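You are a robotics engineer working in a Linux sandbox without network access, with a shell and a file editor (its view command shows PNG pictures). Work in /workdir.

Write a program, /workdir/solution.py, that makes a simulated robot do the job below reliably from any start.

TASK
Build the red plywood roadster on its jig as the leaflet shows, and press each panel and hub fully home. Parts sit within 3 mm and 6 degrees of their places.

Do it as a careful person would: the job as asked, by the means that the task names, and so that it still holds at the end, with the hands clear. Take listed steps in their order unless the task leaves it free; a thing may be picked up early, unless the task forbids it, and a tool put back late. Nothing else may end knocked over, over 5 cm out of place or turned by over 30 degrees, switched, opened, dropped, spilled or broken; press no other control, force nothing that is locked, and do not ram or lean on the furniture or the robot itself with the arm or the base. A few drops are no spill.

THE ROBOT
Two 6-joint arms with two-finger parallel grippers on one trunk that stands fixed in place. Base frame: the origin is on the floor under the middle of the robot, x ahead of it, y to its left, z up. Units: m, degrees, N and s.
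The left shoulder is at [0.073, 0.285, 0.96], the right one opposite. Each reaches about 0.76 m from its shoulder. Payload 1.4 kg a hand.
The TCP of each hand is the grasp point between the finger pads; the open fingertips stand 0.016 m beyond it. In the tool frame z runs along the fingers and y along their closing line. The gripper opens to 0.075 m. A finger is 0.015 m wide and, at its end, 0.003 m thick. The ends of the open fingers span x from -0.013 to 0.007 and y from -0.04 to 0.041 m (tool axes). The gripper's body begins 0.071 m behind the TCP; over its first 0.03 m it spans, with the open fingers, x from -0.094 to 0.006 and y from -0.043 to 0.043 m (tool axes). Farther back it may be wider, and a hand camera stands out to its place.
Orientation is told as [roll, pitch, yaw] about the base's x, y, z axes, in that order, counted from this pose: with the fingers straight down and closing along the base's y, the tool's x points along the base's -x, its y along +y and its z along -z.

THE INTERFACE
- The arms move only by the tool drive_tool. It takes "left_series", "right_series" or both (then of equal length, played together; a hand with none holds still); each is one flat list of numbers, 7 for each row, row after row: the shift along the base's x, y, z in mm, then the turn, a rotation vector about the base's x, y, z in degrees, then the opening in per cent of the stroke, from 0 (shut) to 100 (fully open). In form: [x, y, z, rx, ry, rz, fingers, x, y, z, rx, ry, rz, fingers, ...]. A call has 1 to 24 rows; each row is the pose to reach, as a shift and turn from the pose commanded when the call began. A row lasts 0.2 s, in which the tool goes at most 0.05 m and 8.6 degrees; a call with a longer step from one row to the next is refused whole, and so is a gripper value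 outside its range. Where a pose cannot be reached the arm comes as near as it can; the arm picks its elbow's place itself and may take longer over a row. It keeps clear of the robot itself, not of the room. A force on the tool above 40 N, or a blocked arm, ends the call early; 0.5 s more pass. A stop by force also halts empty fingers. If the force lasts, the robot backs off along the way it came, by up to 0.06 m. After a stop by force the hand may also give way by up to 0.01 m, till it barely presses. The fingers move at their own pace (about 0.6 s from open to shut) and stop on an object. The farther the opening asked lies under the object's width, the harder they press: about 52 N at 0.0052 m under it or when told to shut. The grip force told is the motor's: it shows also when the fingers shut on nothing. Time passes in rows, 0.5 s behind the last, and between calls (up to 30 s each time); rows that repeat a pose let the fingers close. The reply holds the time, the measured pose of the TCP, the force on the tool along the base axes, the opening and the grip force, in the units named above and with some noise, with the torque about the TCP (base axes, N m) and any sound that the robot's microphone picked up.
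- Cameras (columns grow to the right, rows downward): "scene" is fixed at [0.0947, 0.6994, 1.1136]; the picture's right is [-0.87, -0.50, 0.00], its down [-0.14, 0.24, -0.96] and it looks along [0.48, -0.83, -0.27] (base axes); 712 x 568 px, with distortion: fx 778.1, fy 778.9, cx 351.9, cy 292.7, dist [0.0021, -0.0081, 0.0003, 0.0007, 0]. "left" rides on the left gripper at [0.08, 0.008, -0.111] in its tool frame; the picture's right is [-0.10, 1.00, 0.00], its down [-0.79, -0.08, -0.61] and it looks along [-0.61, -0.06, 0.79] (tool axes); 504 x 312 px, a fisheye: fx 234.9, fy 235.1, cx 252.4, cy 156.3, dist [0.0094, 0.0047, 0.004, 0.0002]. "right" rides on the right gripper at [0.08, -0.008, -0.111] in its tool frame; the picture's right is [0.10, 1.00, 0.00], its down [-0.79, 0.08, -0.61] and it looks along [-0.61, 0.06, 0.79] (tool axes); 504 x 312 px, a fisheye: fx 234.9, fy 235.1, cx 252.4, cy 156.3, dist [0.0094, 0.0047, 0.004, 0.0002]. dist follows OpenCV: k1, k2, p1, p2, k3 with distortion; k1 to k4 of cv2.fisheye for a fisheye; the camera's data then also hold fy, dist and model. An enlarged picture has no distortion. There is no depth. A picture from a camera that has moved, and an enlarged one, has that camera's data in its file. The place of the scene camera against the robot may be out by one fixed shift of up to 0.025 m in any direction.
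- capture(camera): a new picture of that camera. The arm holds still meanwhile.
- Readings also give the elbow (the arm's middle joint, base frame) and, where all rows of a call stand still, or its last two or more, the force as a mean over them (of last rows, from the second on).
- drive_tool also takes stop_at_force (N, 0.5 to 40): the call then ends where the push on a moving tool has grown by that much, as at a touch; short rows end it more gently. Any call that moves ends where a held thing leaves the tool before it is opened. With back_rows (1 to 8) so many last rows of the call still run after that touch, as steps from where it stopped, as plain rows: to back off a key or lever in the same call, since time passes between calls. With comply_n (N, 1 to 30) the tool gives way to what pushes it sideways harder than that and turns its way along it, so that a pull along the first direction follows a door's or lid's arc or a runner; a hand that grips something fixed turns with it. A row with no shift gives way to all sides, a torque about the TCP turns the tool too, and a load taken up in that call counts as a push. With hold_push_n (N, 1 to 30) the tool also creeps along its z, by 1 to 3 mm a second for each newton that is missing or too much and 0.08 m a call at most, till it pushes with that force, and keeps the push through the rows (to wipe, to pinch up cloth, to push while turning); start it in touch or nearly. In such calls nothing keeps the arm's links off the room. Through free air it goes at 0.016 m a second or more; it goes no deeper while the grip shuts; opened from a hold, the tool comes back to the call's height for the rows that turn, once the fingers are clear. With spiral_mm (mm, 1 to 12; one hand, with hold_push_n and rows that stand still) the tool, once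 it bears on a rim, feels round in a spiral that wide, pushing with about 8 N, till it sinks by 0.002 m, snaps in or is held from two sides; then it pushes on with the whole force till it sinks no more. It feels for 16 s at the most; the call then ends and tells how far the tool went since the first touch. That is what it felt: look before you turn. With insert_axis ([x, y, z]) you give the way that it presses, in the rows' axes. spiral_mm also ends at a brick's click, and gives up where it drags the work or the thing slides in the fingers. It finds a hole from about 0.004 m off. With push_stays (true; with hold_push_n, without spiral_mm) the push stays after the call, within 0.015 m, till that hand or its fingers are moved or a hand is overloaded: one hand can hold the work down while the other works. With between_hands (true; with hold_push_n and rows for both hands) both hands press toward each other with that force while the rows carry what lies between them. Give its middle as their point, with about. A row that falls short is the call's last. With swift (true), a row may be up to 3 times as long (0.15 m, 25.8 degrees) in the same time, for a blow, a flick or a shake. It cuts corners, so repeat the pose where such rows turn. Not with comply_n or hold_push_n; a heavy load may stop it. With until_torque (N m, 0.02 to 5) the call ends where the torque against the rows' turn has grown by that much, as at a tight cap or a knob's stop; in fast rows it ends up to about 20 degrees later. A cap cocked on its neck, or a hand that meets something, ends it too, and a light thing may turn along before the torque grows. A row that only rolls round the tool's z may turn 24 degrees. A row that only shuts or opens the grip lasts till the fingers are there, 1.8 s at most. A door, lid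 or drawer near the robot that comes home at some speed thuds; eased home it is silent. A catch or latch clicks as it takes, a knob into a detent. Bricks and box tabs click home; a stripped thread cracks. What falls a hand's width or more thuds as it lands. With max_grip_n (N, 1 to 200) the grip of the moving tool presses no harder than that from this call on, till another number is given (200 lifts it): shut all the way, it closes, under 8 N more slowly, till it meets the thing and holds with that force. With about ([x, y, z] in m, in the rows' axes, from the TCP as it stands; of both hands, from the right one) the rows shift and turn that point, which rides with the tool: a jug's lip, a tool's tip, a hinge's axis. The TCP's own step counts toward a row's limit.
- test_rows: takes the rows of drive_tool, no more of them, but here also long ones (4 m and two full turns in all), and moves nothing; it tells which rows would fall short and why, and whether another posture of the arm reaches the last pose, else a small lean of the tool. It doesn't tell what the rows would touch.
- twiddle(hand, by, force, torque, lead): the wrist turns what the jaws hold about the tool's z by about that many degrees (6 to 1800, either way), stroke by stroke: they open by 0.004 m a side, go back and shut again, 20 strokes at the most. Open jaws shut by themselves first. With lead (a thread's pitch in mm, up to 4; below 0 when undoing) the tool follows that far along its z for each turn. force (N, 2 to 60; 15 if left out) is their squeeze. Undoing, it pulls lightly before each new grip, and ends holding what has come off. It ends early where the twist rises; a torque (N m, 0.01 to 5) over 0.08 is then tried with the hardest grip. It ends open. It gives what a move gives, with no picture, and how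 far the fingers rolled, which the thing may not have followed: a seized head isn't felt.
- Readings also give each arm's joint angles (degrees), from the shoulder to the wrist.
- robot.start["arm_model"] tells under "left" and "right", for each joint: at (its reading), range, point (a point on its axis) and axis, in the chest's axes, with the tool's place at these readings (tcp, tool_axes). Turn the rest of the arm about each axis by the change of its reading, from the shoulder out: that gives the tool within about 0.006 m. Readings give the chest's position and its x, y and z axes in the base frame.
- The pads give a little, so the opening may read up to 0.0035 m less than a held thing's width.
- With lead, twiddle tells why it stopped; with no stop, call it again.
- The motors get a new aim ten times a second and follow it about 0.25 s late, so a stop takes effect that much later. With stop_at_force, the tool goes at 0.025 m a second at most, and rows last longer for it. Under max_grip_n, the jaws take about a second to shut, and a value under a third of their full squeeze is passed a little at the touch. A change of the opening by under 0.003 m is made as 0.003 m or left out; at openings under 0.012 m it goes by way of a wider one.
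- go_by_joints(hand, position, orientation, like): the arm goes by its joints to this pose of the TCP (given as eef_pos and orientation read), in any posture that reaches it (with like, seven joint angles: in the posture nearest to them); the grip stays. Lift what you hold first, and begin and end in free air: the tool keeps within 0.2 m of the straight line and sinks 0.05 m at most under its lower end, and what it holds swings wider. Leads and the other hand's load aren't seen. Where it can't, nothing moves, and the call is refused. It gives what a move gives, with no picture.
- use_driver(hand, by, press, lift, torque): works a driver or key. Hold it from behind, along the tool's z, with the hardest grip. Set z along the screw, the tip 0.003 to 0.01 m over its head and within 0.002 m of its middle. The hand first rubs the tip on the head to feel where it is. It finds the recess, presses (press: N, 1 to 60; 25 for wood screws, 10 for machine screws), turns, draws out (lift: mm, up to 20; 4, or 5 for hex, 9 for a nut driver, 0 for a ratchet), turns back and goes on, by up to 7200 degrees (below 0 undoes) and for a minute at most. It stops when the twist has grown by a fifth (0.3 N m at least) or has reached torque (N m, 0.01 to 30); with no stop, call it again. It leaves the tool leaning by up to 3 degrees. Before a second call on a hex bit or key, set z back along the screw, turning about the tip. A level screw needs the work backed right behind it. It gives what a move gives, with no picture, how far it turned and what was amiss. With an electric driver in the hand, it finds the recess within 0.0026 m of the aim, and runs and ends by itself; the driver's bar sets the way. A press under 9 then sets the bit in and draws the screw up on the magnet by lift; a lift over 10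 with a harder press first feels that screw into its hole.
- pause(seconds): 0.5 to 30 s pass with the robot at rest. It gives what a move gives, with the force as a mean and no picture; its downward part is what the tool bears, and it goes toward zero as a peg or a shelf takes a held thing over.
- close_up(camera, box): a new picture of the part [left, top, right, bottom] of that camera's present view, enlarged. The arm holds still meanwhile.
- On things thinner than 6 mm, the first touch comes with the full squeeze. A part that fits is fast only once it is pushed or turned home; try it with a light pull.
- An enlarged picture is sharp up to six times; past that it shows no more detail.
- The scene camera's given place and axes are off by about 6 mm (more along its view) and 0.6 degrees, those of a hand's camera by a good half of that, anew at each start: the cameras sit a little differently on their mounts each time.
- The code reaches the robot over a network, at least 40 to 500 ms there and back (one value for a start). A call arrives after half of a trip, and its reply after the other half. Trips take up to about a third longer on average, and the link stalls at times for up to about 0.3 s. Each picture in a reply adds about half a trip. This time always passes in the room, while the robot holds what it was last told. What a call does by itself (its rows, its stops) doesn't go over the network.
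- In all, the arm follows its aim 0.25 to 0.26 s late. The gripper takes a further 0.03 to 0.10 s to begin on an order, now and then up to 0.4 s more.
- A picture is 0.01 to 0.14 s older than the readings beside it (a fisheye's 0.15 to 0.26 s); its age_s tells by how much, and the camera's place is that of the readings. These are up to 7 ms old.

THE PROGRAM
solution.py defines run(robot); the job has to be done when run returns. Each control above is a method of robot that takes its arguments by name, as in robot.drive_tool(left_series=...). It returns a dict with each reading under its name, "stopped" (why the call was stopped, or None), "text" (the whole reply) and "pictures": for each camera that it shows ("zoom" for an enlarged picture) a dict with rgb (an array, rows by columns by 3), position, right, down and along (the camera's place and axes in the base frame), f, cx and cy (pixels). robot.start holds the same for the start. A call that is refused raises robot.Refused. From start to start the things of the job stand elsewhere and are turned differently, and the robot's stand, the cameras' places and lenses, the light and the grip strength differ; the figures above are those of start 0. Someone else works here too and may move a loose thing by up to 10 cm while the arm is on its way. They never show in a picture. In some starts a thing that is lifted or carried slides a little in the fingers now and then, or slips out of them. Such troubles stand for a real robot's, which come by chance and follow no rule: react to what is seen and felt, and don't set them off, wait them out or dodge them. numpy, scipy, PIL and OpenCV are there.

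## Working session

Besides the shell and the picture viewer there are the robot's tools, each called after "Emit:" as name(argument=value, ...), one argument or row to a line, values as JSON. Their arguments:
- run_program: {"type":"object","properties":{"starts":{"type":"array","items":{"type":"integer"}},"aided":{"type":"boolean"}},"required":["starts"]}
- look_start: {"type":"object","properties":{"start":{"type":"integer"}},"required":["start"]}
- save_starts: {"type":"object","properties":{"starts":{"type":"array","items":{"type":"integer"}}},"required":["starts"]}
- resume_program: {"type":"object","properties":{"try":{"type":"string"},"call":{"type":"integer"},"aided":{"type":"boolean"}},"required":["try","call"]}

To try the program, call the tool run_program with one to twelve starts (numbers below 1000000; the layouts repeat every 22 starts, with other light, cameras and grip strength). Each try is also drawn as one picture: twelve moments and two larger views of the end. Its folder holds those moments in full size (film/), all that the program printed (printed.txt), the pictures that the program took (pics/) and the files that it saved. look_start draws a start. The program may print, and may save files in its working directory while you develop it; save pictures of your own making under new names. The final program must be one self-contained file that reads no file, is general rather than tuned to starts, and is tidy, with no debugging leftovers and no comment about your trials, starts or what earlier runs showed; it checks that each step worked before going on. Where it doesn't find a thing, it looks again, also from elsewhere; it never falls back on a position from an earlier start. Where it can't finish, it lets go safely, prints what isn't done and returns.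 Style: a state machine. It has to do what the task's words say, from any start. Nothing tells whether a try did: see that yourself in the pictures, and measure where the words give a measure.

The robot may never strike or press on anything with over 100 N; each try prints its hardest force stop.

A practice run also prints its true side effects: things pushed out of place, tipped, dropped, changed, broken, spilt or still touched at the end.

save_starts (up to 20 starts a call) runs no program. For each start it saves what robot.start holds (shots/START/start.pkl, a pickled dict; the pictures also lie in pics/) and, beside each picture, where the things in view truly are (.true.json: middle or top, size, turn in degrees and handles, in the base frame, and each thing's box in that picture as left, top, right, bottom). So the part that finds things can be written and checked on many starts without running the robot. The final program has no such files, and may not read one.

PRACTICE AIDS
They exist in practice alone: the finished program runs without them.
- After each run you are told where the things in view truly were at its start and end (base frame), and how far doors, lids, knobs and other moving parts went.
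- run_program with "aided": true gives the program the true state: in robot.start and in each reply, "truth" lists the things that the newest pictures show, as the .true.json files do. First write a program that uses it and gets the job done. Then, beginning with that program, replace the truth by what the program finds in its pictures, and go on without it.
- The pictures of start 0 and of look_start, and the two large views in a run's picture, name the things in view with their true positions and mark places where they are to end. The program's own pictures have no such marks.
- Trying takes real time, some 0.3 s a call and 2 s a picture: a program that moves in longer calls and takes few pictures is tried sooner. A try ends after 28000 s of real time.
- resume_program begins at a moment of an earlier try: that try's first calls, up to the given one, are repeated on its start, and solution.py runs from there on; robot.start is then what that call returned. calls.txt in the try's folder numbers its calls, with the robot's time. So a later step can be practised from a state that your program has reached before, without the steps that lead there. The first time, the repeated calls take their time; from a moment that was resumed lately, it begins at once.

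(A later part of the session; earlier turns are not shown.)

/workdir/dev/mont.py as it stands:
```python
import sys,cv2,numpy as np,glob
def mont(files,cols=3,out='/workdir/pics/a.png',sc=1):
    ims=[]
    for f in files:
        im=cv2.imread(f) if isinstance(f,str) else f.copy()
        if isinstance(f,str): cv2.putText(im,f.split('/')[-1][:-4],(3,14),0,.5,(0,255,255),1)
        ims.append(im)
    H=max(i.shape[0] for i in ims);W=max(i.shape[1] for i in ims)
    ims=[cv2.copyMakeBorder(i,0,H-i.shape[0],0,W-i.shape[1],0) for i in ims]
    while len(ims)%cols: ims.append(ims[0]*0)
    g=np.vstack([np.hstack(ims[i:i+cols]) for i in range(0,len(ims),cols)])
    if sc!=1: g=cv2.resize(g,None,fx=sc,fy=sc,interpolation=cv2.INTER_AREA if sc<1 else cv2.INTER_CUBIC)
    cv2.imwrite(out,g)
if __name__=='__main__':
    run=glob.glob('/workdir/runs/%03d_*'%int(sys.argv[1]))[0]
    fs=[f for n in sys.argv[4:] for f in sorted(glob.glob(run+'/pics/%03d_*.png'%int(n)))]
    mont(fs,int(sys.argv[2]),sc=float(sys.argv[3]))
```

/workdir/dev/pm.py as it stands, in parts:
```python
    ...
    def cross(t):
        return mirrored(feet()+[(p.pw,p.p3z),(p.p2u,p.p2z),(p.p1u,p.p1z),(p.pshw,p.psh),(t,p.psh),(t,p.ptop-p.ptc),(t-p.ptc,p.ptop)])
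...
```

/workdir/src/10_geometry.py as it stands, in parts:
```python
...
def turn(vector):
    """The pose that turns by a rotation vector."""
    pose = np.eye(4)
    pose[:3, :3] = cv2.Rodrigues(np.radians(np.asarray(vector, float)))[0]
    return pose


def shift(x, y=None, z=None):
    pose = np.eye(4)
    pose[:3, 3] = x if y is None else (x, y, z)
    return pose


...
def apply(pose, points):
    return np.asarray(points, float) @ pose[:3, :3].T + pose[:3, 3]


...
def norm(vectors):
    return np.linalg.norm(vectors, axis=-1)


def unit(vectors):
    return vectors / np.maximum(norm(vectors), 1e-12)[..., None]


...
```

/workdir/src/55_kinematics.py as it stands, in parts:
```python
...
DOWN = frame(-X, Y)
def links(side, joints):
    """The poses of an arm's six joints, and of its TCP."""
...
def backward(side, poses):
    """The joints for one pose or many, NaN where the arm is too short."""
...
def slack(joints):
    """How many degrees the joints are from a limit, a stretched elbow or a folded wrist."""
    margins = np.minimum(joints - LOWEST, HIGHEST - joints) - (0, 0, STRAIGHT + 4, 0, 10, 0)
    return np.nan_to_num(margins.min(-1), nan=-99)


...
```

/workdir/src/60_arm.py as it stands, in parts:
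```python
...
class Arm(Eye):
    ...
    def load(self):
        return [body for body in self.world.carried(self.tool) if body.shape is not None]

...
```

```bash
cd /workdir && cat src/80_cell* src/90_job* dev/wrap.py build.sh dev/e14.py dev/e15.py dev/lib.py dev/ed.py
```

```text
# -------------------------------------------------------------------------------------------------------------- cell

RESTS = {name: backward(side, shift(330, 430 * side, 1000) @ DOWN) for name, side in SIDES.items()}
OUTLOOKS = [(390, 340, 1000, 0), (420, 340, 1010, 22), (400, 200, 990, 20), (430, 430, 970, 12), (480, 260, 960, 35)]
GOOD_FIT = 0.45


def report(*words):
    print(*words)


class Cell:
    """The robot in its workplace: free travel, and looking at things."""

    def __init__(self, robot):
        self.world = World()
        self.rig = Rig(robot, self.world)
        self.found = {}

    def obstacles(self, *exempt):
        """Everything but the hands, what they hold, and some more bodies."""
        riding = [body for arm in self.rig.arms for body in arm.hand.bodies + arm.limbs + arm.load]
        return [body for body in self.world.scene if body not in riding and body not in exempt]

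    def travel(self, arm, goal):
        """Takes an arm through free air to some joints, by a bow that keeps it clear of everything."""
        if slack(goal) < -3:
            raise Trouble(f"the {arm.name} arm cannot reach that far")
        if not arm.in_step:
            arm.synchronise()
        other = self.rig.other(arm)
        obstacles = self.obstacles() + other.hand.bodies + other.limbs + other.load
        load = [Body(body.name, body.shape, body.local, arm.ghost.tool) for body in arm.load]
        shares = np.linspace(0, 1, int(np.abs(goal - arm.joints).max() / 2.2) + 7)[1:, None]
        homeward = RESTS[arm.name] - (arm.joints + goal) / 2
        bows = [-lift * np.eye(6)[1] for lift in (0, 4, 8, 14, 22)] + [share * homeward for share in (0.4, 0.7, 1)]

        def gap(joints, within):
            return clearance(arm.ghost.at(arm.tool_at(joints), arm.width) + load, obstacles, within)

        wanted = np.minimum(gap(arm.joints, 30) + 120 * shares, gap(goal, 30) + 120 * (1 - shares)).clip(0, 30) - 2
        options = []
        for bow in bows:
            ahead = np.clip((shares - 0.12) / 0.76, 0, 1) if bow.any() else shares
            path = arm.joints + ahead * (goal - arm.joints) + bow * np.minimum(1, 4 * np.minimum(shares, 1 - shares))
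            lack = max(want - gap(joints, want) for joints, want in zip(path, wanted[:, 0]))
            options.append((lack + 100 * (slack(path).min() < min(slack(goal), slack(arm.joints), 1) - 1), path))
            if options[-1][0] <= 0:
                break
        arm.glide(min(options, key=lambda option: option[0])[1][::-2][::-1])

    def rest(self, arm):
        if np.abs(arm.joints - RESTS[arm.name]).max() > 4:
            self.travel(arm, RESTS[arm.name])

    def recognise(self, views, anchor, bodies=None, least=GOOD_FIT):
        """Matches a body to views, and takes the result over if it is good."""
        fit = self.world.match(views, anchor, bodies)
        fit.good = fit.quality - 0.012 * np.clip(fit.surprise - 10, 0, 20) >= least and fit.support >= 12
        if fit.good:
            self.world.accept(fit)
        return fit

    def group(self, body):
        return [body] + self.world.carried(body)

    def calibrate(self, arm):
        """Finds how the camera sits on its mount, from the fingers that it sees."""
        for opening, depth in ((STROKE, -30), (34, -12)):
            arm.grip(opening)
            corners = [(7, side * (opening / 2 + 8), z) for side in (-1, 1) for z in (FINGERTIP + 3, depth)]
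            self.recognise([arm.view(apply(arm.tool.pose, corners))], arm.jaws, arm.hand.fingers, 0.35)

    def suppose(self, kind, pose):
        body = self.world.add(Body(kind, SHAPES[kind], pose), (12, 12, 0.5), (0.1, 0.1, 4))
        for name, local in POCKETS.get(kind, ()):
            self.world.add(Body(name, SHAPES[name], local, body), 0.4, 0.8)
        return body

    def discover(self, view, kind):
        """Looks for a thing on the table in a wide view."""
        look, trials = LOOKS[kind], []
        for spot in places(colour_map(view, self.world.scene, look.height), look.size, look.inside, look.outside, 3):
            for half_turn in (0, 180):
                body = self.suppose(kind, spot @ shift(0, 0, look.base) @ turn(half_turn * Z))
                fit = self.world.match([view], body, self.group(body))
                trials += [(fit, body.pose)] if fit.support > look.support else []
                self.world.remove(body)
            if any(fit.quality > 0.65 for fit, _ in trials):
                break
        fit, pose = max(trials, key=lambda trial: trial[0].quality, default=(Fit(), None))
        if fit.quality > 0.53:
            fit.anchor = self.found[kind] = self.suppose(kind, pose)
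            self.world.accept(fit)

    def survey(self):
        """Finds the chassis, the racks and the covers, from as many outlooks as it takes."""
        for number, (x, y, z, tilt) in enumerate(OUTLOOKS):
            for arm in self.rig.arms[::-1]:
                if number == 0 or len(self.found) < len(LOOKS):
                    self.travel(arm, arm.joints_for(shift(x, y * arm.side, z) @ turn(-tilt * Y) @ DOWN))
                    arm.grip(12)
                    view = arm.view()
                    for body in self.found.values():
                        self.recognise([view], body, self.group(body), 0.55)
                    for kind in LOOKS:
                        if kind not in self.found and (kind == "chassis" or "chassis" in self.found):
                            self.discover(view, kind)
                if number == 0:
                    self.calibrate(arm)
        if len(self.found) < len(LOOKS):
            raise Trouble("not found: " + ", ".join(kind for kind in LOOKS if kind not in self.found))
        for body in self.found.values():
            points = np.vstack([member.probes for member in self.group(body)])
            self.recognise([self.rig.overseer.view(self.widened(points, 12))], body, self.group(body), 0.55)

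    def widened(self, points, margin):
        return np.vstack([points + sign * margin * axis for sign in (-1, 1) for axis in (X, Y, Z)])
# --------------------------------------------------------------------------------------------------------------- job

HOVER, LIFT = 4.0, 45.0
PUSHES = (10, 15, 20, 25, 30, 35)


class Job(Cell):
    """The state machine. Each state is a method that returns the name of the next one."""

    def __init__(self, robot):
        super().__init__(robot)
        self.state, self.places = "begin", leaflet()
        self.stock, self.built = [], {}
        self.place = self.part = self.route = self.home = None

    def run(self):
        while self.state:
            self.step()

    def step(self):
        self.state = getattr(self, self.state)()

    @property
    def car(self):
        return self.found["chassis"]

    @property
    def way(self):
        return self.car.pose[:3, :3] @ self.place.way

    def source(self, part):
        return Site([part.pose], [0 * Z, 20 * Z, LIFT * Z], self.obstacles(part))

    def target(self):
        place = self.place
        before = -self.way * (place.entry + HOVER)
        return Site(self.car.pose @ np.array(place.poses), [-self.way * place.loose, before, before + 35 * Z],
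                    self.obstacles(self.part), 0 if place.kind == "hub" else 3)

    def begin(self):
        for arm in self.rig.arms:
            arm.synchronise()
        self.survey()
        for kind, body in self.found.items():
            if kind in POCKETS:
                self.stock += self.world.carried(body)
            elif kind != "chassis":
                self.stock.append(body)
                self.world.add(Body("stand", SHAPES["stand"], body.pose @ shift(0, 0, -STAND_HEIGHT - 3)))
            report(kind, body.pose[:3, 3].round(), round(heading(body.pose[:, 0]), 1))
        return "choose"

    def choose(self):
        self.place = next((place for place in self.places if place not in self.built), None)
        if self.place is None:
            return "finish"
        options = []
        for self.part in [part for part in self.stock if part.name == self.place.kind]:
            route = best_route(self.rig, self.part, self.source(self.part), self.target())
            options.append((route_cost(route), self.part, route))
        cost, self.part, self.route = min(options, key=lambda option: option[0])
        report("==", self.place.name, round(cost, 1), [hold.arm.name for hold in self.route])
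        self.rig.snapped = False
        return "pick"

    def watch(self, arm, landmark, part, points, wide=False):
        """Looks at a part and the landmark near it from the hand and from aside. Tells whether the part was seen."""
        seen = False
        for eye, focus in [(arm, None)] * wide + [(self.rig.overseer, points), (arm, points)]:
            view = eye.view(focus and focus())
            if landmark:
                self.recognise([view], landmark, self.group(landmark))
            seen |= self.recognise([view], part).good
        return seen

    def around(self, pose, size):
        return apply(pose, np.array(list(itertools.product((-size, size), repeat=3))))

    def reach(self, hold, way, landmark, short=0):
        """Brings the open fingers to the part along a way."""
        part, arm, grasp = self.part, hold.arm, hold.grasp

        def goal(back):
            return shift(-way * back) @ part.pose @ grasp.approach

        arm.grip(grasp.opening)
        self.travel(arm, arm.joints_for(goal(LIFT)))
        self.watch(arm, landmark, part, lambda: part.probes, True)
        arm.move(goal(20))
        arm.servo(goal(20), spread((4, max(grasp.opening - grasp.width, 6) / 4, 4), (2, 3, 2), arm.tool.pose))
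        arm.move(goal(short + 1), speed=30)
        self.watch(arm, landmark, part, lambda: self.around(goal(-5), 22))
        arm.servo(goal(short), spread((1.5, 1.0, 1.5), (1.5, 2, 1.5), arm.tool.pose))

    def take(self, hold, way, landmark):
        """Shuts the fingers on the part."""
        part, arm, grasp = self.part, hold.arm, hold.grasp
        self.reach(hold, way, landmark)
        arm.grip(0)
        report("== width", arm.width, grasp.width)
        if abs(arm.width + 0.6 - grasp.width) > 3:
            raise Trouble(f"the fingers missed the {part.name}")
        local = inverse(arm.tool.pose) @ part.pose @ grasp.approach @ inverse(grasp.pose)
        axis = local[:3, :3] @ grasp.pose[:3, 1]
        local = turn(np.degrees(np.cross(axis, Y))) @ local
        local = shift(0, -apply(local, grasp.pose[:3, 3])[1], 0) @ local
        self.world.put(part, arm.tool, arm.tool.pose @ local)
        self.world.shake(part, arm.tool.pose @ shift(0, 0, 12), (1.0, 0.2, 1.0), (0.7, 2, 0.7))

    def pick(self):
        arm = self.route[0].arm
        self.rest(self.rig.other(arm))
        self.take(self.route[0], -Z, self.part.carrier)
        self.stock.remove(self.part)
        arm.move(shift(0, 0, 20) @ arm.tool.pose, speed=30)
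        arm.move(shift(0, 0, LIFT - 20) @ arm.tool.pose)
        return "carry"

    def carry(self):
        arm, planned = self.route[0].arm, self.route[0].grasp
        self.watch(arm, None, self.part, lambda: self.part.probes)
        held = Hold(arm, Grasp(inverse(self.part.local), planned.width, (planned.opening - planned.width) / 2, 0), None, 0)
        report("held off plan by", difference(held.grasp.pose, planned.pose))
        self.route = best_route(self.rig, self.part, None, self.target(), held)
        report([hold.arm.name for hold in self.route], route_cost(self.route))
        return "offer" if len(self.route) == 2 else "hand_over"

    def hand_over(self):
        given, taken = self.route[:2]
        giver, part = given.arm, self.part
        self.rest(taken.arm)
        self.travel(giver, giver.joints_for(taken.pose, part))
        self.world.shake(part, giver.tool.pose @ shift(PINCH), (1, 0.05, 1), (0.3, 2, 0.3))
        self.watch(giver, None, part, lambda: part.probes)
        self.take(taken, (part.pose @ taken.grasp.pose)[:3, 2], None)
        giver.grip(given.grasp.opening)
        giver.move(giver.tool.pose @ shift(0, 0, -BACK_OFF))
        self.rest(giver)
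        self.route = self.route[1:]
        return "carry"

    def seat(self, height):
        """The part's pose at a height before its home."""
        return self.car.pose @ shift(-self.place.way * height) @ self.home

    def offer(self):
        arm, place, part = self.route[0].arm, self.place, self.part
        self.home = min(place.poses, key=lambda pose: norm(difference(self.car.pose @ pose, self.route[-1].pose)))
        self.rest(self.rig.other(arm))
        self.travel(arm, arm.joints_for(shift(0, 0, 35) @ self.seat(place.entry + HOVER), part))
        self.observe(arm, True)
        arm.move(self.seat(place.entry + HOVER + (place.way @ Z != 0)), part)
        tolerance = spread(np.where(place.way, 3, 1.0), (1.2, 0.9, 0.7))
        for _ in range(2):
            self.observe(arm)
            if arm.servo(self.seat(place.entry + HOVER), tolerance, part, 5) == 0:
                break
        return "insert"

    def misfit(self):
        """How the part lies against its home, in the car's axes."""
        return difference(inverse(self.car.pose) @ self.part.pose, self.home)

    def height(self):
        return -self.misfit()[:3] @ self.place.way

    def observe(self, arm, wide=False):
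        part = self.part
        self.world.blur(arm.play, 0.8, 0.3)
        if part.carrier is arm.tool:
            self.world.shake(part, arm.tool.pose @ shift(PINCH), (0.3, 0.05, 0.3), (0.2, 0.7, 0.2))
        return self.watch(arm, self.car, part, lambda: np.vstack([part.probes, apply(self.seat(0), part.shape.probes)]), wide)

    def bear(self, arm, height, force):
        """Takes the part down to a height, pushing with a force."""
        aims = arm.bearing(line(self.part.pose, self.seat(height), 15), force * self.way, self.part)
        arm.send(aims[1:] + aims[-1:] * 2)

    def sweep(self, arm, reach, drag, force):
        """Slides the part over its seat and on by a reach, under a push and against a drag. Tells how short it fell."""
        axes, middle = self.car.pose[:3, :3], self.seat(self.height())
        end = shift(axes @ reach) @ middle
        poses = line(self.part.pose, middle, 8) if norm(difference(middle, self.part.pose)) > 1 else []
        aims = arm.bearing([self.part.pose] + poses + line(middle, end, 5), force * self.way + drag * unit(axes @ reach), self.part)
        arm.send(aims[1:] + aims[-1:] * 2)
        return (end - self.part.pose)[:3, 3] @ unit(axes @ reach)

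    def pass_gate(self, arm, gate, axis):
        if self.height() > gate + 10:
            arm.move(self.seat(gate + 4), self.part, 30)
        self.bear(arm, min(self.height(), gate) - 4, 0.01)
        drag = 0.5
        for attempt in range(10):
            self.observe(arm)
            report("  gate", gate, self.misfit().round(1), arm.force)
            if self.height() < gate - 2:
                return True
            sense = -np.sign(self.misfit()[:3] @ axis)
            short = self.sweep(arm, sense * (1.0 + 0.4 * attempt) * axis, drag, 2)
            report("  swept", sense, drag, self.misfit().round(1), arm.force)
            self.bear(arm, self.height() - 2, 2.5)
            drag = np.clip(drag + 0.2 * short, 0, 3)
        return False

    def insert(self):
        arm = self.route[0].arm
        for gate, axis in self.place.gates:
            if self.height() > gate - 2 and not self.pass_gate(arm, gate, axis):
                raise Trouble(f"the {self.place.name} does not go in")
        self.bear(arm, 0 if self.place.kind != "hub" else self.height() - 3, 2.5)
        self.observe(arm)
        report("  gate end", self.misfit().round(1), arm.force)
        return "let_go" if self.place.kind in ("wheel", "hub") else "press"

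    def push(self, arm):
        """Pushes harder and harder, till the part snaps home."""
        for force in PUSHES:
            if self.rig.snapped:
                break
            light, hard = (arm.bearing([arm.tool.pose], amount * self.way, None)[0] for amount in (2, force))
            try:
                arm.send([*np.linspace(light, hard, 4), hard, hard, hard, *np.linspace(hard, light, 4)[1:], light])
            except Trouble:
                arm.synchronise()
            report("== push", force, self.rig.snapped, self.misfit().round(1), arm.width)

    def press(self):
        self.push(self.route[0].arm)
        return "let_go"

    def let_go(self):
        arm, part = self.route[0].arm, self.part
        if self.place.kind == "hub":
            self.bear(arm, self.height(), 0.7)
        else:
            arm.relax()
            self.observe(arm)
        self.world.put(part, self.car, self.seat(0 if self.rig.snapped else self.height()), 0.1, 0.1)
        arm.grip(self.route[0].grasp.width + (4 if self.place.kind == "hub" else 6))
        if self.place.kind == "hub":
            arm.send(arm.bearing(line(arm.tool.pose, shift(0, 0, 14) @ arm.tool.pose, 20), 0.7 * self.way, None))
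        arm.move(shift(0, 0, LIFT) @ arm.tool.pose)
        return "check"

    def check(self):
        arm, part = self.route[0].arm, self.part
        self.world.blur(part, 1.5, 2)
        seen = self.observe(arm, True)
        report("== final", self.place.name, seen, self.rig.snapped, self.misfit().round(1))
        if self.place.kind == "hub" and not self.rig.snapped:
            return "press_hub"
        self.built[self.place] = part
        return "choose"

    def press_hub(self):
        part, out = self.part, -self.way
        site = Site([self.seat(0)], [0 * Z, 12 * out, 12 * out + 35 * Z], self.obstacles(part))
        touches = [touch for touch in HUB_TOUCHES if (self.home @ touch.pose)[:3, 2] @ self.place.way > 0]
        hold = min((hold for arm in self.rig.arms for hold in site.holds(arm, touches, 1)), key=lambda hold: hold.cost)
        arm, self.route = hold.arm, [hold]
        report("== press hub", arm.name, hold.cost)
        self.rest(self.rig.other(arm))
        arm.grip(hold.grasp.width)

        def goal(back):
            return self.seat(self.height() + back) @ hold.grasp.pose

        self.travel(arm, arm.joints_for(shift(0, 0, 35) @ goal(8)))
        self.observe(arm, True)
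        arm.move(goal(6))
        for _ in range(2):
            self.observe(arm)
            if arm.servo(goal(4), spread((1.2, 2, 1.2), 3), None, 5) == 0:
                break
        aims = arm.bearing(line(arm.tool.pose, self.seat(0) @ hold.grasp.pose, 15), 1.0 * self.way, None)
        arm.send(aims + aims[-1:] * 2)
        self.world.blur(part, (0.1, 3, 0.1), 1)
        self.observe(arm)
        report("== touched", self.misfit().round(1), difference(arm.tool.pose, goal(0)).round(1))
        self.push(arm)
        arm.relax()
        arm.move(shift(8 * out) @ arm.tool.pose, speed=30)
        arm.move(shift(0, 0, LIFT) @ arm.tool.pose)
        if not self.rig.snapped:
            raise Trouble("hub not home")
        self.world.put(part, self.car, self.seat(0), 0.1, 0.1)
        return "check"

    def finish(self):
        for arm in self.rig.arms:
            self.rest(arm)
        return None


def run(robot):
    Job(robot).run()


# ================================================================ development wrapper
import pickle, sys, types, os, time, traceback, json
np.set_printoptions(precision=2, suppress=True, linewidth=200)
_m = types.ModuleType('solmod'); sys.modules['solmod'] = _m
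for _k, _v in list(globals().items()):
    if isinstance(_v, type) and _v.__module__ == Body.__module__ and _v.__module__ != 'builtins' or _k in ('Body','Shape'):
        setattr(_m, _k, _v)
_CLS = {k: v for k, v in globals().items() if isinstance(v, type) and getattr(v, '__module__', 0) == Body.__module__ and not k.startswith('_')}
class _Proxy:
    def __init__(s, r, n): s.r, s.n, s.start, s.Refused, s.t = r, n, r.start, r.Refused, 0
    def __getattr__(s, name):
        def f(**k):
            r = getattr(s.r, name)(**k); s.n += 1; s.t = r.get('time', s.t); s.last = r
            extra = [l for l in r['text'].splitlines() if not l.startswith(('time', 'left_', 'right_', 'chest', 'taken')) and 'f, cx and cy' not in l and 'joints allow' not in l and not l.startswith('stops so')]
            if extra or r['stopped']: log('!!', name, r['stopped'], extra)
            return r
        return f
class _P(pickle.Pickler):
    def persistent_id(s, o):
        if isinstance(o, _Proxy): return ('robot',)
        if isinstance(o, type) and _CLS.get(o.__name__) is o: return ('cls', o.__name__)
        if isinstance(o, np.ndarray) and o.ndim == 3 and o.size > 100000 and not OPT.get('dump'): return ('none',)
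        if isinstance(o, Shape):
            for k, v in SHAPES.items():
                if v is o: return ('shape', k)
class _U(pickle.Unpickler):
    def persistent_load(s, p):
        return None if p[0] == 'none' else _R if p[0] == 'robot' else SHAPES[p[1]] if p[0] == 'shape' else _CLS[p[1]]
_LOG = open('log.txt', 'w'); _T0 = time.time(); _DATA = []
def log(*w):
    _LOG.write('[%d %.0fs] ' % (_R.n, time.time() - _T0) + ' '.join(('%.2f' % x) if isinstance(x, float) else str(x) for x in w) + '\n'); _LOG.flush()
def _overlay(view, scene, bodies, im, col):
    o = view.camera.pose[:3, 3]; sc = im.shape[1] / view.size[0]
    pts = np.vstack([apply(b.pose, b.shape.points[::2]) for b in bodies]); px = view.project(pts); k = view.shows(px, 0)
    pts, px = pts[k], px[k]; k = cast(scene, o, unit(pts - o))[0] > norm(pts - o) - .4
    for u, v in px[k]: cv2.circle(im, (int(((u + .5) * sc - .5) * 16), int(((v + .5) * sc - .5) * 16)), 10, col, -1, cv2.LINE_AA, 4)
_vinit = View.__init__
def _vi(s, picture, camera):
    _vinit(s, picture, camera); s.n = _R.n
View.__init__ = _vi
_rec = Cell.recognise
def _recognise(s, views, anchor, bodies=None, *a, **k):
    before = inverse(views[0].camera.pose) @ anchor.pose; t = time.time()
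    if OPT.get('dump'): _P(open('m%04d_%s.pkl' % (_R.n, anchor.name[:5].replace(' ', '')), 'wb')).dump((s.world, views, anchor, bodies))
    fit = _rec(s, views, anchor, bodies, *a, **k)
    d = np.zeros(6); sd = d
    if fit.doubt is not None:
        ab = shift(fit.pivot); d = difference(fit.camera.pose @ fit.seen @ inverse(before) @ inverse(fit.camera.pose) @ ab, ab); sd = np.sqrt(np.diag(fit.doubt))
    log('  see', anchor.name, 'F' if views[0].bend is not None else 'S' if views[0].camera.carrier is None else 'Z', 'q%.2f s%.0f m%.0f' % (fit.quality, fit.support, fit.surprise), '' if fit.good else 'BAD', d.round(1))
    arm = ([a for a in s.rig.arms if a.camera is views[0].camera] + [None])[0]
    if fit.good and arm: _DATA.append((_R.n, arm.name, anchor.name, arm.joints.copy(), arm.linkage.reading.copy(), inverse(arm.linkage.reading) @ arm.tool.pose, fit.seen, arm.camera.local.copy()))
    for v in views:
        if not hasattr(v, 'im'): v.im = cv2.resize(np.clip(v.rgb[:, :, ::-1], 0, 255).astype('u1'), None, fx=1.6 if v.bend is not None else 1, fy=1.6 if v.bend is not None else 1, interpolation=cv2.INTER_CUBIC)
        _overlay(v, s.world.scene, bodies or [anchor], v.im, (255, 0, 255) if not fit.good else (0, 255, 255) if anchor.carrier is None else (0, 255, 0))
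        cv2.imwrite('v%04d.jpg' % v.n, v.im)
    return fit
Cell.recognise = _recognise
_servo = Arm.servo
def _sv(s, goal, tol, body=None, *a, **k):
    n = _R.n; e0 = difference(goal, (body or s.tool).pose); r = _servo(s, goal, tol, body, *a, **k)
    log('  servo', s.name[0], e0.round(1), '->', difference(goal, (body or s.tool).pose).round(1), 'n', _R.n - n); return r
Arm.servo = _sv
_send = Arm.send
def _sd(s, aims, **k):
    q0 = s.joints; _send(s, aims, **k); _DATA.append((_R.n, s.name, 'send', q0, np.array(aims), s.joints, s.force))
Arm.send = _sd
def report(*w): log(*w); OPT.get('quiet') or print(*w)
def save(s): _P(open('ck%04d.pkl' % _R.n, 'wb')).dump((_R.n, s)); log('STATE', s.state, s.place.name if getattr(s, 'place', None) else '', 't=%.0f' % _R.t)
_run = run
def run(robot):
    global _R
    _R = _Proxy(robot, 0); job = None
    try:
        if OPT.get('ck'):
            n, job = _U(open(OPT['ck'], 'rb')).load(); _R.n = n
            for a in job.rig.arms: a.lens.camera = a.camera
        else: job = Job(_R)
        step = Job.step
        def st(s):
            save(s)
            if OPT.get('until') and eval(OPT['until']): raise SystemExit
            step(s)
        Job.step = st
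        if 'experiment' in globals(): experiment(job)
        else: job.run()
    except SystemExit: pass
    except Exception: log(traceback.format_exc()); print(traceback.format_exc().splitlines()[-1][:200])
    if job: _P(open('ck%04d_end.pkl' % _R.n, 'wb')).dump((_R.n, job))
    pickle.dump(_DATA, open('data.pkl', 'wb')); log('END'); print('calls', _R.n, 'real %.0f' % (time.time() - _T0), 'sim', _R.t)
#!/bin/bash
# build.sh final | build.sh "dict(ck=..., until=...)" [experiment.py]
cd /workdir
python3 - "$@" <<'PY'
import sys,glob
src='\n\n'.join(open(f).read().strip('\n')+'\n' for f in sorted(glob.glob('src/*.py')))
if sys.argv[1]!='final':
    src+='\nOPT = '+sys.argv[1]+'\n'+(open(sys.argv[2]).read() if len(sys.argv)>2 else '')+open('dev/wrap.py').read()
compile(src,'solution.py','exec');open('solution.py','w').write(src)
PY
def st(job,arm,tag):
    job.observe(arm); m=job.misfit(); log('==',tag,'seen',m.round(1),'z at axles',[round(float(m[2]-np.radians(m[4])*x),2) for x in (-70,70)],'F',arm.force)
def free(job,arm):
    arm.relax(); arm.grip(14); job.world.put(job.part,job.car,job.part.pose,.5,.5); arm.move(shift(0,0,45)@arm.tool.pose); st(job,arm,'free')
def experiment(job):
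    arm=job.route[0].arm;job.rig.snapped=False
    free(job,arm); job.travel(arm,backward(1,shift(330,340,1100)@DOWN)); arm=job.rig.arms[1]
    for x,z,top in ((61,26,11),(-54,26,11),(0,24,26)):
        site=Site([job.part.pose],[0*Z,20*Z,45*Z],job.obstacles(job.part))
        hold=site.holds(arm,list(grasps((x,0,z),Y,6,6,6)),1)[0]
        job.take(hold,-Z,job.car)
        for F in range(2,top+1,3):
            arm.send([arm.bearing([arm.tool.pose],-F*Z,None)[0]]*4); st(job,arm,'x%d F%d'%(x,F))
            if job.rig.snapped: return
        free(job,arm)
_ID={0: [0.2744, 0.0182, 1.0024], 1: [0.3091, 0.1304, 1.0078], 2: [0.296, 0.1509, 1.022], 3: [0.2748, 0.0128, 0.9767], 4: [0.3051, 0.1375, 0.9756], 5: [0.3039, 0.3863, 0.9731], 6: [0.2794, 0.4287, 0.9729], 7: [0.2848, 0.4191, 0.974], 8: [0.2982, 0.3998, 0.9725], 9: [0.3142, 0.1187, 0.9757], 10: [0.2883, 0.4302, 0.9948], 11: [0.2725, 0.0371, 0.9773], 12: [0.3124, 0.11, 0.9767], 13: [0.2992, 0.1554, 1.0017], 14: [0.2997, 0.1471, 0.9748], 15: [0.2639, 0.4638, 0.992], 16: [0.2738, 0.0241, 0.9777], 17: [0.3097, 0.1309, 1.006], 18: [0.323, 0.0967, 0.9764], 19: [0.2986, 0.3904, 0.9737]}
def which(): return min(_ID,key=lambda n:norm(np.array(_ID[n])-_R.start["left_eef_pos"]))
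def experiment(job):
    n=which(); log('start',n)
    p=job.places
    if n in (0,1): job.places=[p[9],p[13],p[12],p[16],p[10],p[14]]
    else: job.places=p[:9]
    job.run()
# loads the src files for offline work
import sys,json,os,glob,pickle,time
sys.path.insert(0,'/workdir/dev')
from mont import mont
UPTO=os.environ.get('UPTO','99')
for _f in sorted(glob.glob('/workdir/src/*.py')):
    if os.path.basename(_f)[:2]<=UPTO: exec(compile(open(_f).read(),_f,'exec'))
np.set_printoptions(precision=2,suppress=True,linewidth=170)
def ld(f):
    c=json.load(open(f[:-4]+'.json'))
    for k in ('position','right','down','along'): c[k]=np.array(c[k])
    c['rgb']=cv2.imread(f)[:,:,::-1].copy();return c
def campose(c):
    U,_,Vt=np.linalg.svd(np.array([c['right'],c['down'],c['along']]).T)
    T=np.eye(4);T[:3,:3]=U@Vt;T[:3,3]=np.array(c['position'])*1000;return T
def mkview(f,cam=None):
    c=ld(f);v=View(c,cam or Body('cam',None,campose(c)));v.raw=c['rgb'];return v
def overlay(view,scene,bodies,sc=2,col=(0,255,255),raw=None):
    im=cv2.resize(np.ascontiguousarray((view.raw if raw is None else raw)[:,:,::-1]).astype('u1'),None,fx=sc,fy=sc,interpolation=cv2.INTER_CUBIC)
    o=view.camera.pose[:3,3]
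    if not bodies: return im
    pts=np.vstack([apply(b.pose,b.shape.points) for b in bodies]);px=view.project(pts);k=view.shows(px,0)
    pts,px=pts[k],px[k];k=cast(scene,o,unit(pts-o))[0]>norm(pts-o)-.4
    for u,v in px[k]: cv2.circle(im,(int(((u+.5)*sc-.5)*16),int(((v+.5)*sc-.5)*16)),9,col,-1,cv2.LINE_AA,4)
    return im
def truth(s):
    th={}
    for cam in ('scene','left','right'):
        for t in json.load(open(f'/workdir/shots/{s}/pics/000_{cam}.true.json'))['things']: th[(t['name'],tuple(t['centre']))]=t
    return list(th.values())
def racks(s):
    th=truth(s);g=lambda n:[t for t in th if n in t['name']];c=lambda n:np.mean([t['centre'] for t in g(n)],0)*1000
    o={}
    o['side rack']=shift(*c('body side')[:2],740)@turn([0,0,g('body side')[0]['yaw']+180])
    o['panel rack']=shift(*c('cross wall')[:2],740)@turn([0,0,g('cross wall')[0]['yaw']+90])
    o['wheel rack']=shift(*c('road wheel')[:2],740)@turn([0,0,g('road wheel')[0]['yaw']+90])@shift(-21,0,0)
    o['engine cover']=shift(c('engine'))@turn([0,0,g('engine')[0]['yaw']+90])
    o['rear deck']=shift(c('rear deck'))@turn([0,0,g('rear deck')[0]['yaw']+90])
    return o

class _U(pickle.Unpickler):
    def persistent_load(s,p): return None if p[0] in ('robot','none') else SHAPES[p[1]] if p[0]=='shape' else globals()[p[1]]
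def ck(f): return _U(open(f,'rb')).load()
def sub(f,a,b,n=1):
    f='/workdir/src/'+[x for x in __import__('os').listdir('/workdir/src') if x.startswith(str(f))][0] if isinstance(f,int) else f
    s=open(f).read(); assert a in s,(f,a); open(f,'w').write(s.replace(a,b,n))
def between(f,a,b,new):
    f='/workdir/src/'+[x for x in __import__('os').listdir('/workdir/src') if x.startswith(str(f))][0] if isinstance(f,int) else f
    s=open(f).read(); i=s.index(a); j=s.index(b,i+1) if b else len(s); open(f,'w').write(s[:i]+new+s[j:])
```

View /workdir/start0/pics/000_scene.png

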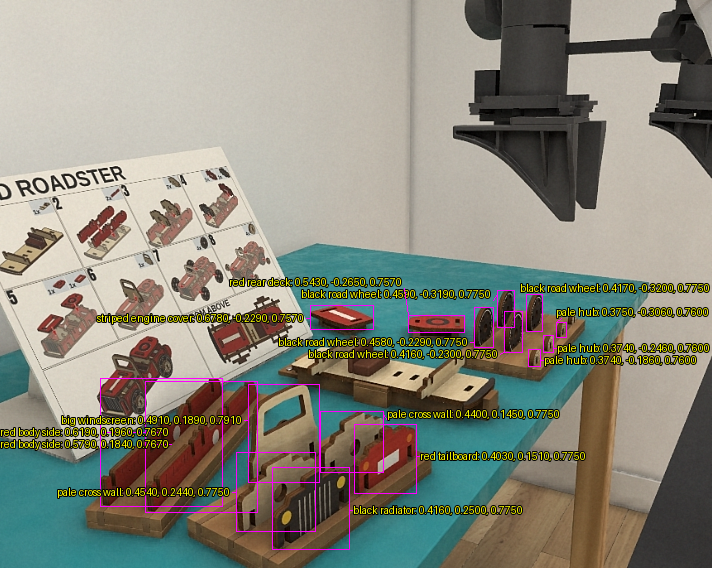

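```bash
cd /workdir && ls runs/023_start11 | grep -v -E '^(v0|ck0|m0)' ; grep -E '==|!!|STATE|Error' runs/023_start11/log.txt | cut -c1-170 | head -150
```

```text
calls.txt
data.pkl
film
film.png
log.txt
pics
printed.txt
solution.py
[0 0s] STATE begin  t=0
[22 35s] STATE choose  t=31
[22 35s] == left side 3.50 ['left', 'left']
[22 35s] STATE pick left side t=31
[36 51s] == width 5.60 6
[38 58s] STATE carry left side t=66
[40 60s] STATE offer left side t=66
[51 86s] STATE insert left side t=84
[60 105s] STATE press left side t=93
[61 110s] !! drive_tool None ['heard: snap']
[61 110s] == push 10 True [ 0.   0.3  0.1  0.2 -0.3  0. ] 5.60
[61 110s] STATE let_go left side t=97
[67 119s] STATE check left side t=106
[70 121s] == final left side True True [-0.3  0.2  0.2  0.4  0.  -0. ]
[70 121s] STATE choose left side t=106
[70 122s] == right side 20.20 ['left', 'right', 'right']
[70 122s] STATE pick right side t=106
[85 137s] == width 52.60 53.60
[87 143s] STATE carry right side t=138
[89 145s] STATE hand_over right side t=138
[105 177s] == width 5.00 6
[109 191s] STATE carry right side t=185
[111 193s] STATE offer right side t=185
[122 214s] STATE insert right side t=204
[131 228s] STATE press right side t=213
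[132 232s] == push 10 False [ 0.5 -0.8  1.2 -0.3 -0.7 -0. ] 5.00
[133 235s] == push 15 False [ 0.6 -0.6  1.4 -0.1 -0.9 -0. ] 5.00
[134 237s] !! drive_tool None ["right hand out of reach, approached as far as the arm can: row 4 (row 4: the arm would meet the robot's body; short by 0.031 m and 6.0 deg
[135 238s] == push 20 False [ 0.9  0.   2.1 -0.1 -1.2 -0. ] 5.00
[136 240s] !! drive_tool None ["right hand out of reach, approached as far as the arm can: row 5 (row 5: the arm would meet the robot's body; short by 0.017 m and 4.0 deg
[137 241s] == push 25 False [ 2.  -1.5  2.3  0.1 -1.5 -0.2] 5.00
[138 243s] !! drive_tool None ["right hand out of reach, approached as far as the arm can: row 4 (row 4: the arm would meet the robot's body; short by 0.003 m and 1.0 deg
[139 244s] == push 30 False [ 2.5 -1.1  2.8  0.2 -1.8 -0.2] 5.00
[140 246s] !! drive_tool None ["right hand out of reach, approached as far as the arm can: row 4 (row 4: the arm would meet the robot's body; short by 0.019 m and 4.0 deg
[141 248s] == push 35 False [ 2.3 -0.7  2.7  0.2 -1.8 -0.2] 5.00
[141 248s] STATE let_go right side t=230
[147 256s] STATE check right side t=239
[150 259s] == final right side True False [ 0.7  0.   1.2  0.   0.8 -0.1]
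[150 259s] STATE choose right side t=239
[150 259s] == rear wall 4.00 ['right', 'right']
[150 259s] STATE pick rear wall t=239
[169 281s] == width 28.80 30
[171 286s] STATE carry rear wall t=280
[173 287s] STATE offer rear wall t=280
[187 306s] STATE insert rear wall t=300
[204 334s] STATE press rear wall t=320
[205 338s] == push 10 False [ 0.7 -0.1  1.  -0.  -0.1  0.1] 28.80
[206 342s] !! drive_tool None ['heard: snap']
[206 342s] == push 15 True [ 1.2 -1.2  0.2 -0.  -0.2  0.1] 28.80
[206 342s] STATE let_go rear wall t=327
[212 350s] STATE check rear wall t=336
[215 352s] == final rear wall True True [0.5 0.2 0.1 0.1 0.2 0.3]
[215 352s] STATE choose rear wall t=336
[215 352s] == front wall 3.30 ['left', 'left']
[215 352s] STATE pick front wall t=336
[228 367s] == width 28.80 30
[230 371s] STATE carry front wall t=369
[232 373s] STATE offer front wall t=369
[248 397s] STATE insert front wall t=396
[265 424s] STATE press front wall t=414
[266 428s] == push 10 False [ 0.   0.3 -0.  -0.   0.1 -0. ] 28.80
[267 432s] !! drive_tool None ['heard: snap, snap']
[267 432s] == push 15 True [-0.2  0.8 -1.2  0.1  0.2 -0.1] 28.80
[267 432s] STATE let_go front wall t=422
[273 439s] STATE check front wall t=431
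[276 443s] == final front wall True True [-0.1 -0.   0.2  0.2  0.2 -0. ]
[276 443s] STATE choose front wall t=431
[276 443s] == tailboard 4.10 ['right', 'right']
[276 443s] STATE pick tailboard t=431
[290 457s] == width 10.90 12
[292 461s] STATE carry tailboard t=467
[294 462s] STATE offer tailboard t=467
[306 479s] STATE insert tailboard t=485
[320 499s] STATE press tailboard t=500
[321 503s] !! drive_tool None ['heard: snap']
[321 503s] == push 10 True [ 0.9 -0.4 -1.   0.1  0.  -0.1] 10.90
[321 503s] STATE let_go tailboard t=504
[327 510s] STATE check tailboard t=513
[330 512s] == final tailboard True True [ 0.3  0.2 -0.6  0.2  0.4  0. ]
[330 512s] STATE choose tailboard t=513
[330 512s] == radiator 3.10 ['left', 'left']
[330 512s] STATE pick radiator t=513
[346 528s] == width 18.80 20
[348 531s] STATE carry radiator t=551
[350 533s] STATE offer radiator t=551
[361 549s] STATE insert radiator t=567
[374 569s] STATE press radiator t=584
[375 572s] == push 10 False [-0.   0.4  0.1  0.3 -0.   0. ] 18.80
[376 575s] == push 15 False [-0.3  0.   0.1  0.3 -0.   0. ] 18.80
[377 578s] !! drive_tool None ['heard: snap']
[377 578s] == push 20 True [ 0.5  0.5 -1.1  0.2 -0.1  0.1] 18.80
[377 578s] STATE let_go radiator t=594
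[383 586s] STATE check radiator t=604
[386 590s] == final radiator True True [-0.1  0.1  0.2  0.3  0.2  0.1]
[386 590s] STATE choose radiator t=604
[386 590s] == rear deck 3.10 ['right', 'right']
[386 590s] STATE pick rear deck t=604
[401 603s] == width 54.60 56
[403 606s] STATE carry rear deck t=639
[405 608s] STATE offer rear deck t=639
[422 628s] STATE insert rear deck t=666
[432 644s] STATE press rear deck t=675
[433 647s] !! drive_tool None ['heard: snap']
[433 647s] == push 10 True [ 0.5 -0.6  0.3  0.  -0.2  0.3] 54.60
[433 647s] STATE let_go rear deck t=680
[439 656s] STATE check rear deck t=689
[442 659s] == final rear deck True True [ 0.4 -0.  -0.1  0.2  0.1  0.2]
[442 659s] STATE choose rear deck t=689
[442 660s] == engine cover 3.00 ['right', 'right']
[442 660s] STATE pick engine cover t=689
[454 670s] == width 54.90 56
[456 674s] STATE carry engine cover t=716
[458 676s] STATE offer engine cover t=716
[476 702s] STATE insert engine cover t=744
[486 718s] STATE press engine cover t=754
[487 723s] == push 10 False [-0.7 -0.4  0.2  0.1  0.4  0. ] 54.90
[488 727s] == push 15 False [-0.2 -1.1  0.4  0.2  0.3 -0.1] 54.90
[489 730s] == push 20 False [-0.4 -0.7  0.3  0.3  0.2 -0. ] 54.90
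[490 735s] == push 25 False [-0.1 -1.1  0.3  0.3  0.2 -0. ] 54.90
[491 739s] == push 30 False [-0.2 -1.   0.3  0.3  0.1 -0. ] 54.90
[492 742s] !! drive_tool stopped in row 8 (right hand): the arm was blocked; the commanded pose is now the measured one ['heard: snap', 'stopped in row 8 (right hand): th
[493 743s] == push 35 True [-0.5 -0.4  0.1  0.4  0.   0.1] 54.90
[493 743s] STATE let_go engine cover t=774
[499 753s] STATE check engine cover t=783
[502 757s] == final engine cover True True [-0.  -0.2  0.5  0.2  0.1 -0.1]
[502 757s] STATE choose engine cover t=783
[502 757s] == windscreen 3.50 ['left', 'left']
[502 757s] STATE pick windscreen t=783
[519 774s] == width 66.40 67.50
[521 778s] STATE carry windscreen t=824
[523 780s] STATE offer windscreen t=824
[530 793s] STATE insert windscreen t=836
[543 817s] STATE press windscreen t=852
[544 821s] == push 10 False [1.  0.4 1.4 0.  0.3 0.1] 66.10
[545 825s] !! drive_tool None ['heard: snap']
[545 825s] == push 15 True [1.1 0.9 0.2 0.  0.3 0.2] 66.10
[545 825s] STATE let_go windscreen t=860
[551 833s] STATE check windscreen t=869
[554 837s] == final windscreen True True [-0.1  0.   0.1  0.1  0.4  0.1]
[554 837s] STATE choose windscreen t=869
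[554 837s] STATE finish  t=869
```

```bash
cd /workdir && cat dev/fake.py dev/p2.py; grep -h "left the tool" -r runs/014_start0/log.txt | cut -c1-400; cat > dev/r1.py <<'E'
from lib import *
cams=[np.array(json.load(open(f'/workdir/shots/{s}/pics/000_scene.json'))['position'])*1000 for s in range(20)]
print(np.round(cams).astype(int).tolist())
tg=np.array([(x,y,790) for x in (380,500,650) for y in (-300,-100,100,300)],float)
for x,y,z,t in [(330,430,1000,0),(330,330,1150,30),(330,300,1200,45),(380,300,1200,50),(300,250,1150,20),(350,350,1250,60),(400,330,1150,40)]:
    q=backward(1,shift(x,y,z)@turn(-t*Y)@DOWN); out=[]
    for c in cams:
        s=1 if c[1]>0 else -1
        L=links(s,q); pts=np.vstack([np.linspace(L[3,:3,3],L[4,:3,3],4),np.linspace(L[4,:3,3],L[6,:3,3],8),apply(L[6],[(87,0,-120),(-94,0,-60)])])
        d=[norm(np.cross(pts-c,unit(p-c))).min() for p in tg]
        out.append(int(min(d)))
    print((x,y,z,t),q.round(),slack(q).round(),out)
E
cd dev && python3 r1.py
```

```text
from lib import *
LAY=pickle.load(open('/workdir/dev/layouts.pkl','rb'))
class FakeRobot:
    def __init__(s,n): s.start=pickle.load(open(f'/workdir/shots/{n}/start.pkl','rb'))
def scene(n):
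    W=World();rig=Rig(FakeRobot(n),W);R=LAY[n];parts=[]
    car=W.add(Body('chassis',SHAPES['chassis'],R['chassis']))
    for k in POCKETS:
        b=W.add(Body(k,SHAPES[k],R[k]))
        for kk,l in POCKETS[k]: parts.append(W.add(Body(kk,SHAPES[kk],l,b)))
    for k in ('engine cover','rear deck'):
        parts.append(W.add(Body(k,SHAPES[k],R[k])));W.add(Body('stand',SHAPES['stand'],R[k]@shift(0,0,-17)))
    return W,rig,car,parts
def tilt(T): return np.degrees(np.arccos(-T[2,2]))
def desc(h): 
    q=backward(h.arm.side,h.tool);return '%s c%.1f t%.0f e%.0f'%(h.arm.name[0],h.cost,tilt(h.tool),q[2]-STRAIGHT)
from fake import *
for n in map(int,sys.argv[1:]):
    W,rig,car,parts=scene(n);print('layout',n,car.pose[:2,3].round())
    for pl in leaflet():
        t=time.time();w=pl.way;best=[]
        obs=lambda p:[b for b in W.scene if b is not p and b.shape.slabs[0].face!=HAND]
        C=[(min([h.cost for a in rig.arms for h in Site([p.pose],[0*Z,20*Z,45*Z],obs(p)).holds(a,GRASPS[pl.kind],1)]+[99]),p) for p in parts if p.name==pl.kind]
        p=min(C,key=lambda c:c[0])[1]
        src=Site([p.pose],[0*Z,20*Z,45*Z],obs(p));tg=Site(car.pose@np.array(pl.poses),[-w*pl.loose,-w*(pl.entry+4),-w*(pl.entry+4)+40*Z],obs(p),0 if pl.kind=='hub' else 3)
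        r=best_route(rig,p,src,tg)
        def d(h):
            T=h.pose@h.grasp.pose;q=backward(h.arm.side,T);return '%s c%.1f t%.0f e%.0f w%.0f'%(h.arm.name[0],h.cost,tilt(T),q[2]-STRAIGHT,h.grasp.width)
        if not r or len(r)>2 or route_cost(r)>7: print('  %-18s'%pl.name,'%.1f'%route_cost(r),' > '.join(map(d,r or [])),'(%.1fs)'%(time.time()-t),flush=True)
        parts.remove(p);p.carrier=car;p.local=pl.poses[0]
[42 52s] !! drive_tool stopped in row 8 (left hand): the held thing left the tool; the commanded pose is now the measured one ['stopped in row 8 (left hand): the held thing left the tool; the commanded pose is now the measured one']
<run_path>.Trouble: the left arm stopped: stopped in row 8 (left hand): the held thing left the tool; the commanded pose is now the measured one
[[95, 699, 1114], [137, 820, 1228], [-93, 1144, 1404], [293, 784, 1188], [286, 942, 1130], [311, -933, 1065], [320, 889, 1080], [258, -824, 1114], [65, -804, 1193], [-12, 808, 1150], [-472, -835, 1304], [156, -866, 1236], [38, -734, 1148], [207, 901, 1232], [213, -690, 1089], [72, 355, 2146], [358, -932, 1226], [254, 1156, 1410], [358, 842, 1224], [402, -859, 1213]]
(330, 430, 1000, 0) [-22.  15.  83.  82.  90. -22.] 6.0 [28, 7, 8, 9, 11, 47, 33, 12, 24, 37, 65, 8, 21, 8, 10, 112, 14, 15, 15, 14]
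(330, 330, 1150, 30) [-8. -6. 71. 85. 86. -7.] 3.0 [156, 106, 86, 121, 181, 214, 200, 173, 126, 164, 193, 114, 150, 120, 163, 2, 134, 84, 118, 137]
(330, 300, 1200, 45) [  0. -13.  70.  78.  90.   0.] 10.0 [209, 164, 143, 178, 237, 270, 256, 229, 181, 214, 202, 170, 201, 177, 219, 21, 190, 142, 174, 189]
(380, 300, 1200, 50) [  0. -10.  72.  68.  90.   0.] 20.0 [215, 165, 152, 178, 237, 270, 256, 229, 189, 215, 208, 169, 202, 179, 219, 17, 186, 142, 170, 179]
(300, 250, 1150, 20) [13. -1. 63. 98. 94. 12.] -10.0 [173, 134, 122, 151, 205, 236, 224, 194, 152, 172, 181, 141, 160, 147, 186, 45, 170, 119, 156, 175]
(350, 350, 1250, 60) [-17. -15.  68.  68.  76.  -8.] 20.0 [222, 178, 154, 208, 273, 307, 292, 262, 195, 222, 217, 187, 208, 206, 243, 27, 217, 171, 199, 213]
(400, 330, 1150, 40) [-6. -2. 72. 70. 86. -5.] 18.0 [183, 117, 118, 123, 181, 214, 200, 172, 154, 182, 197, 115, 168, 120, 168, 11, 130, 85, 113, 122]
```

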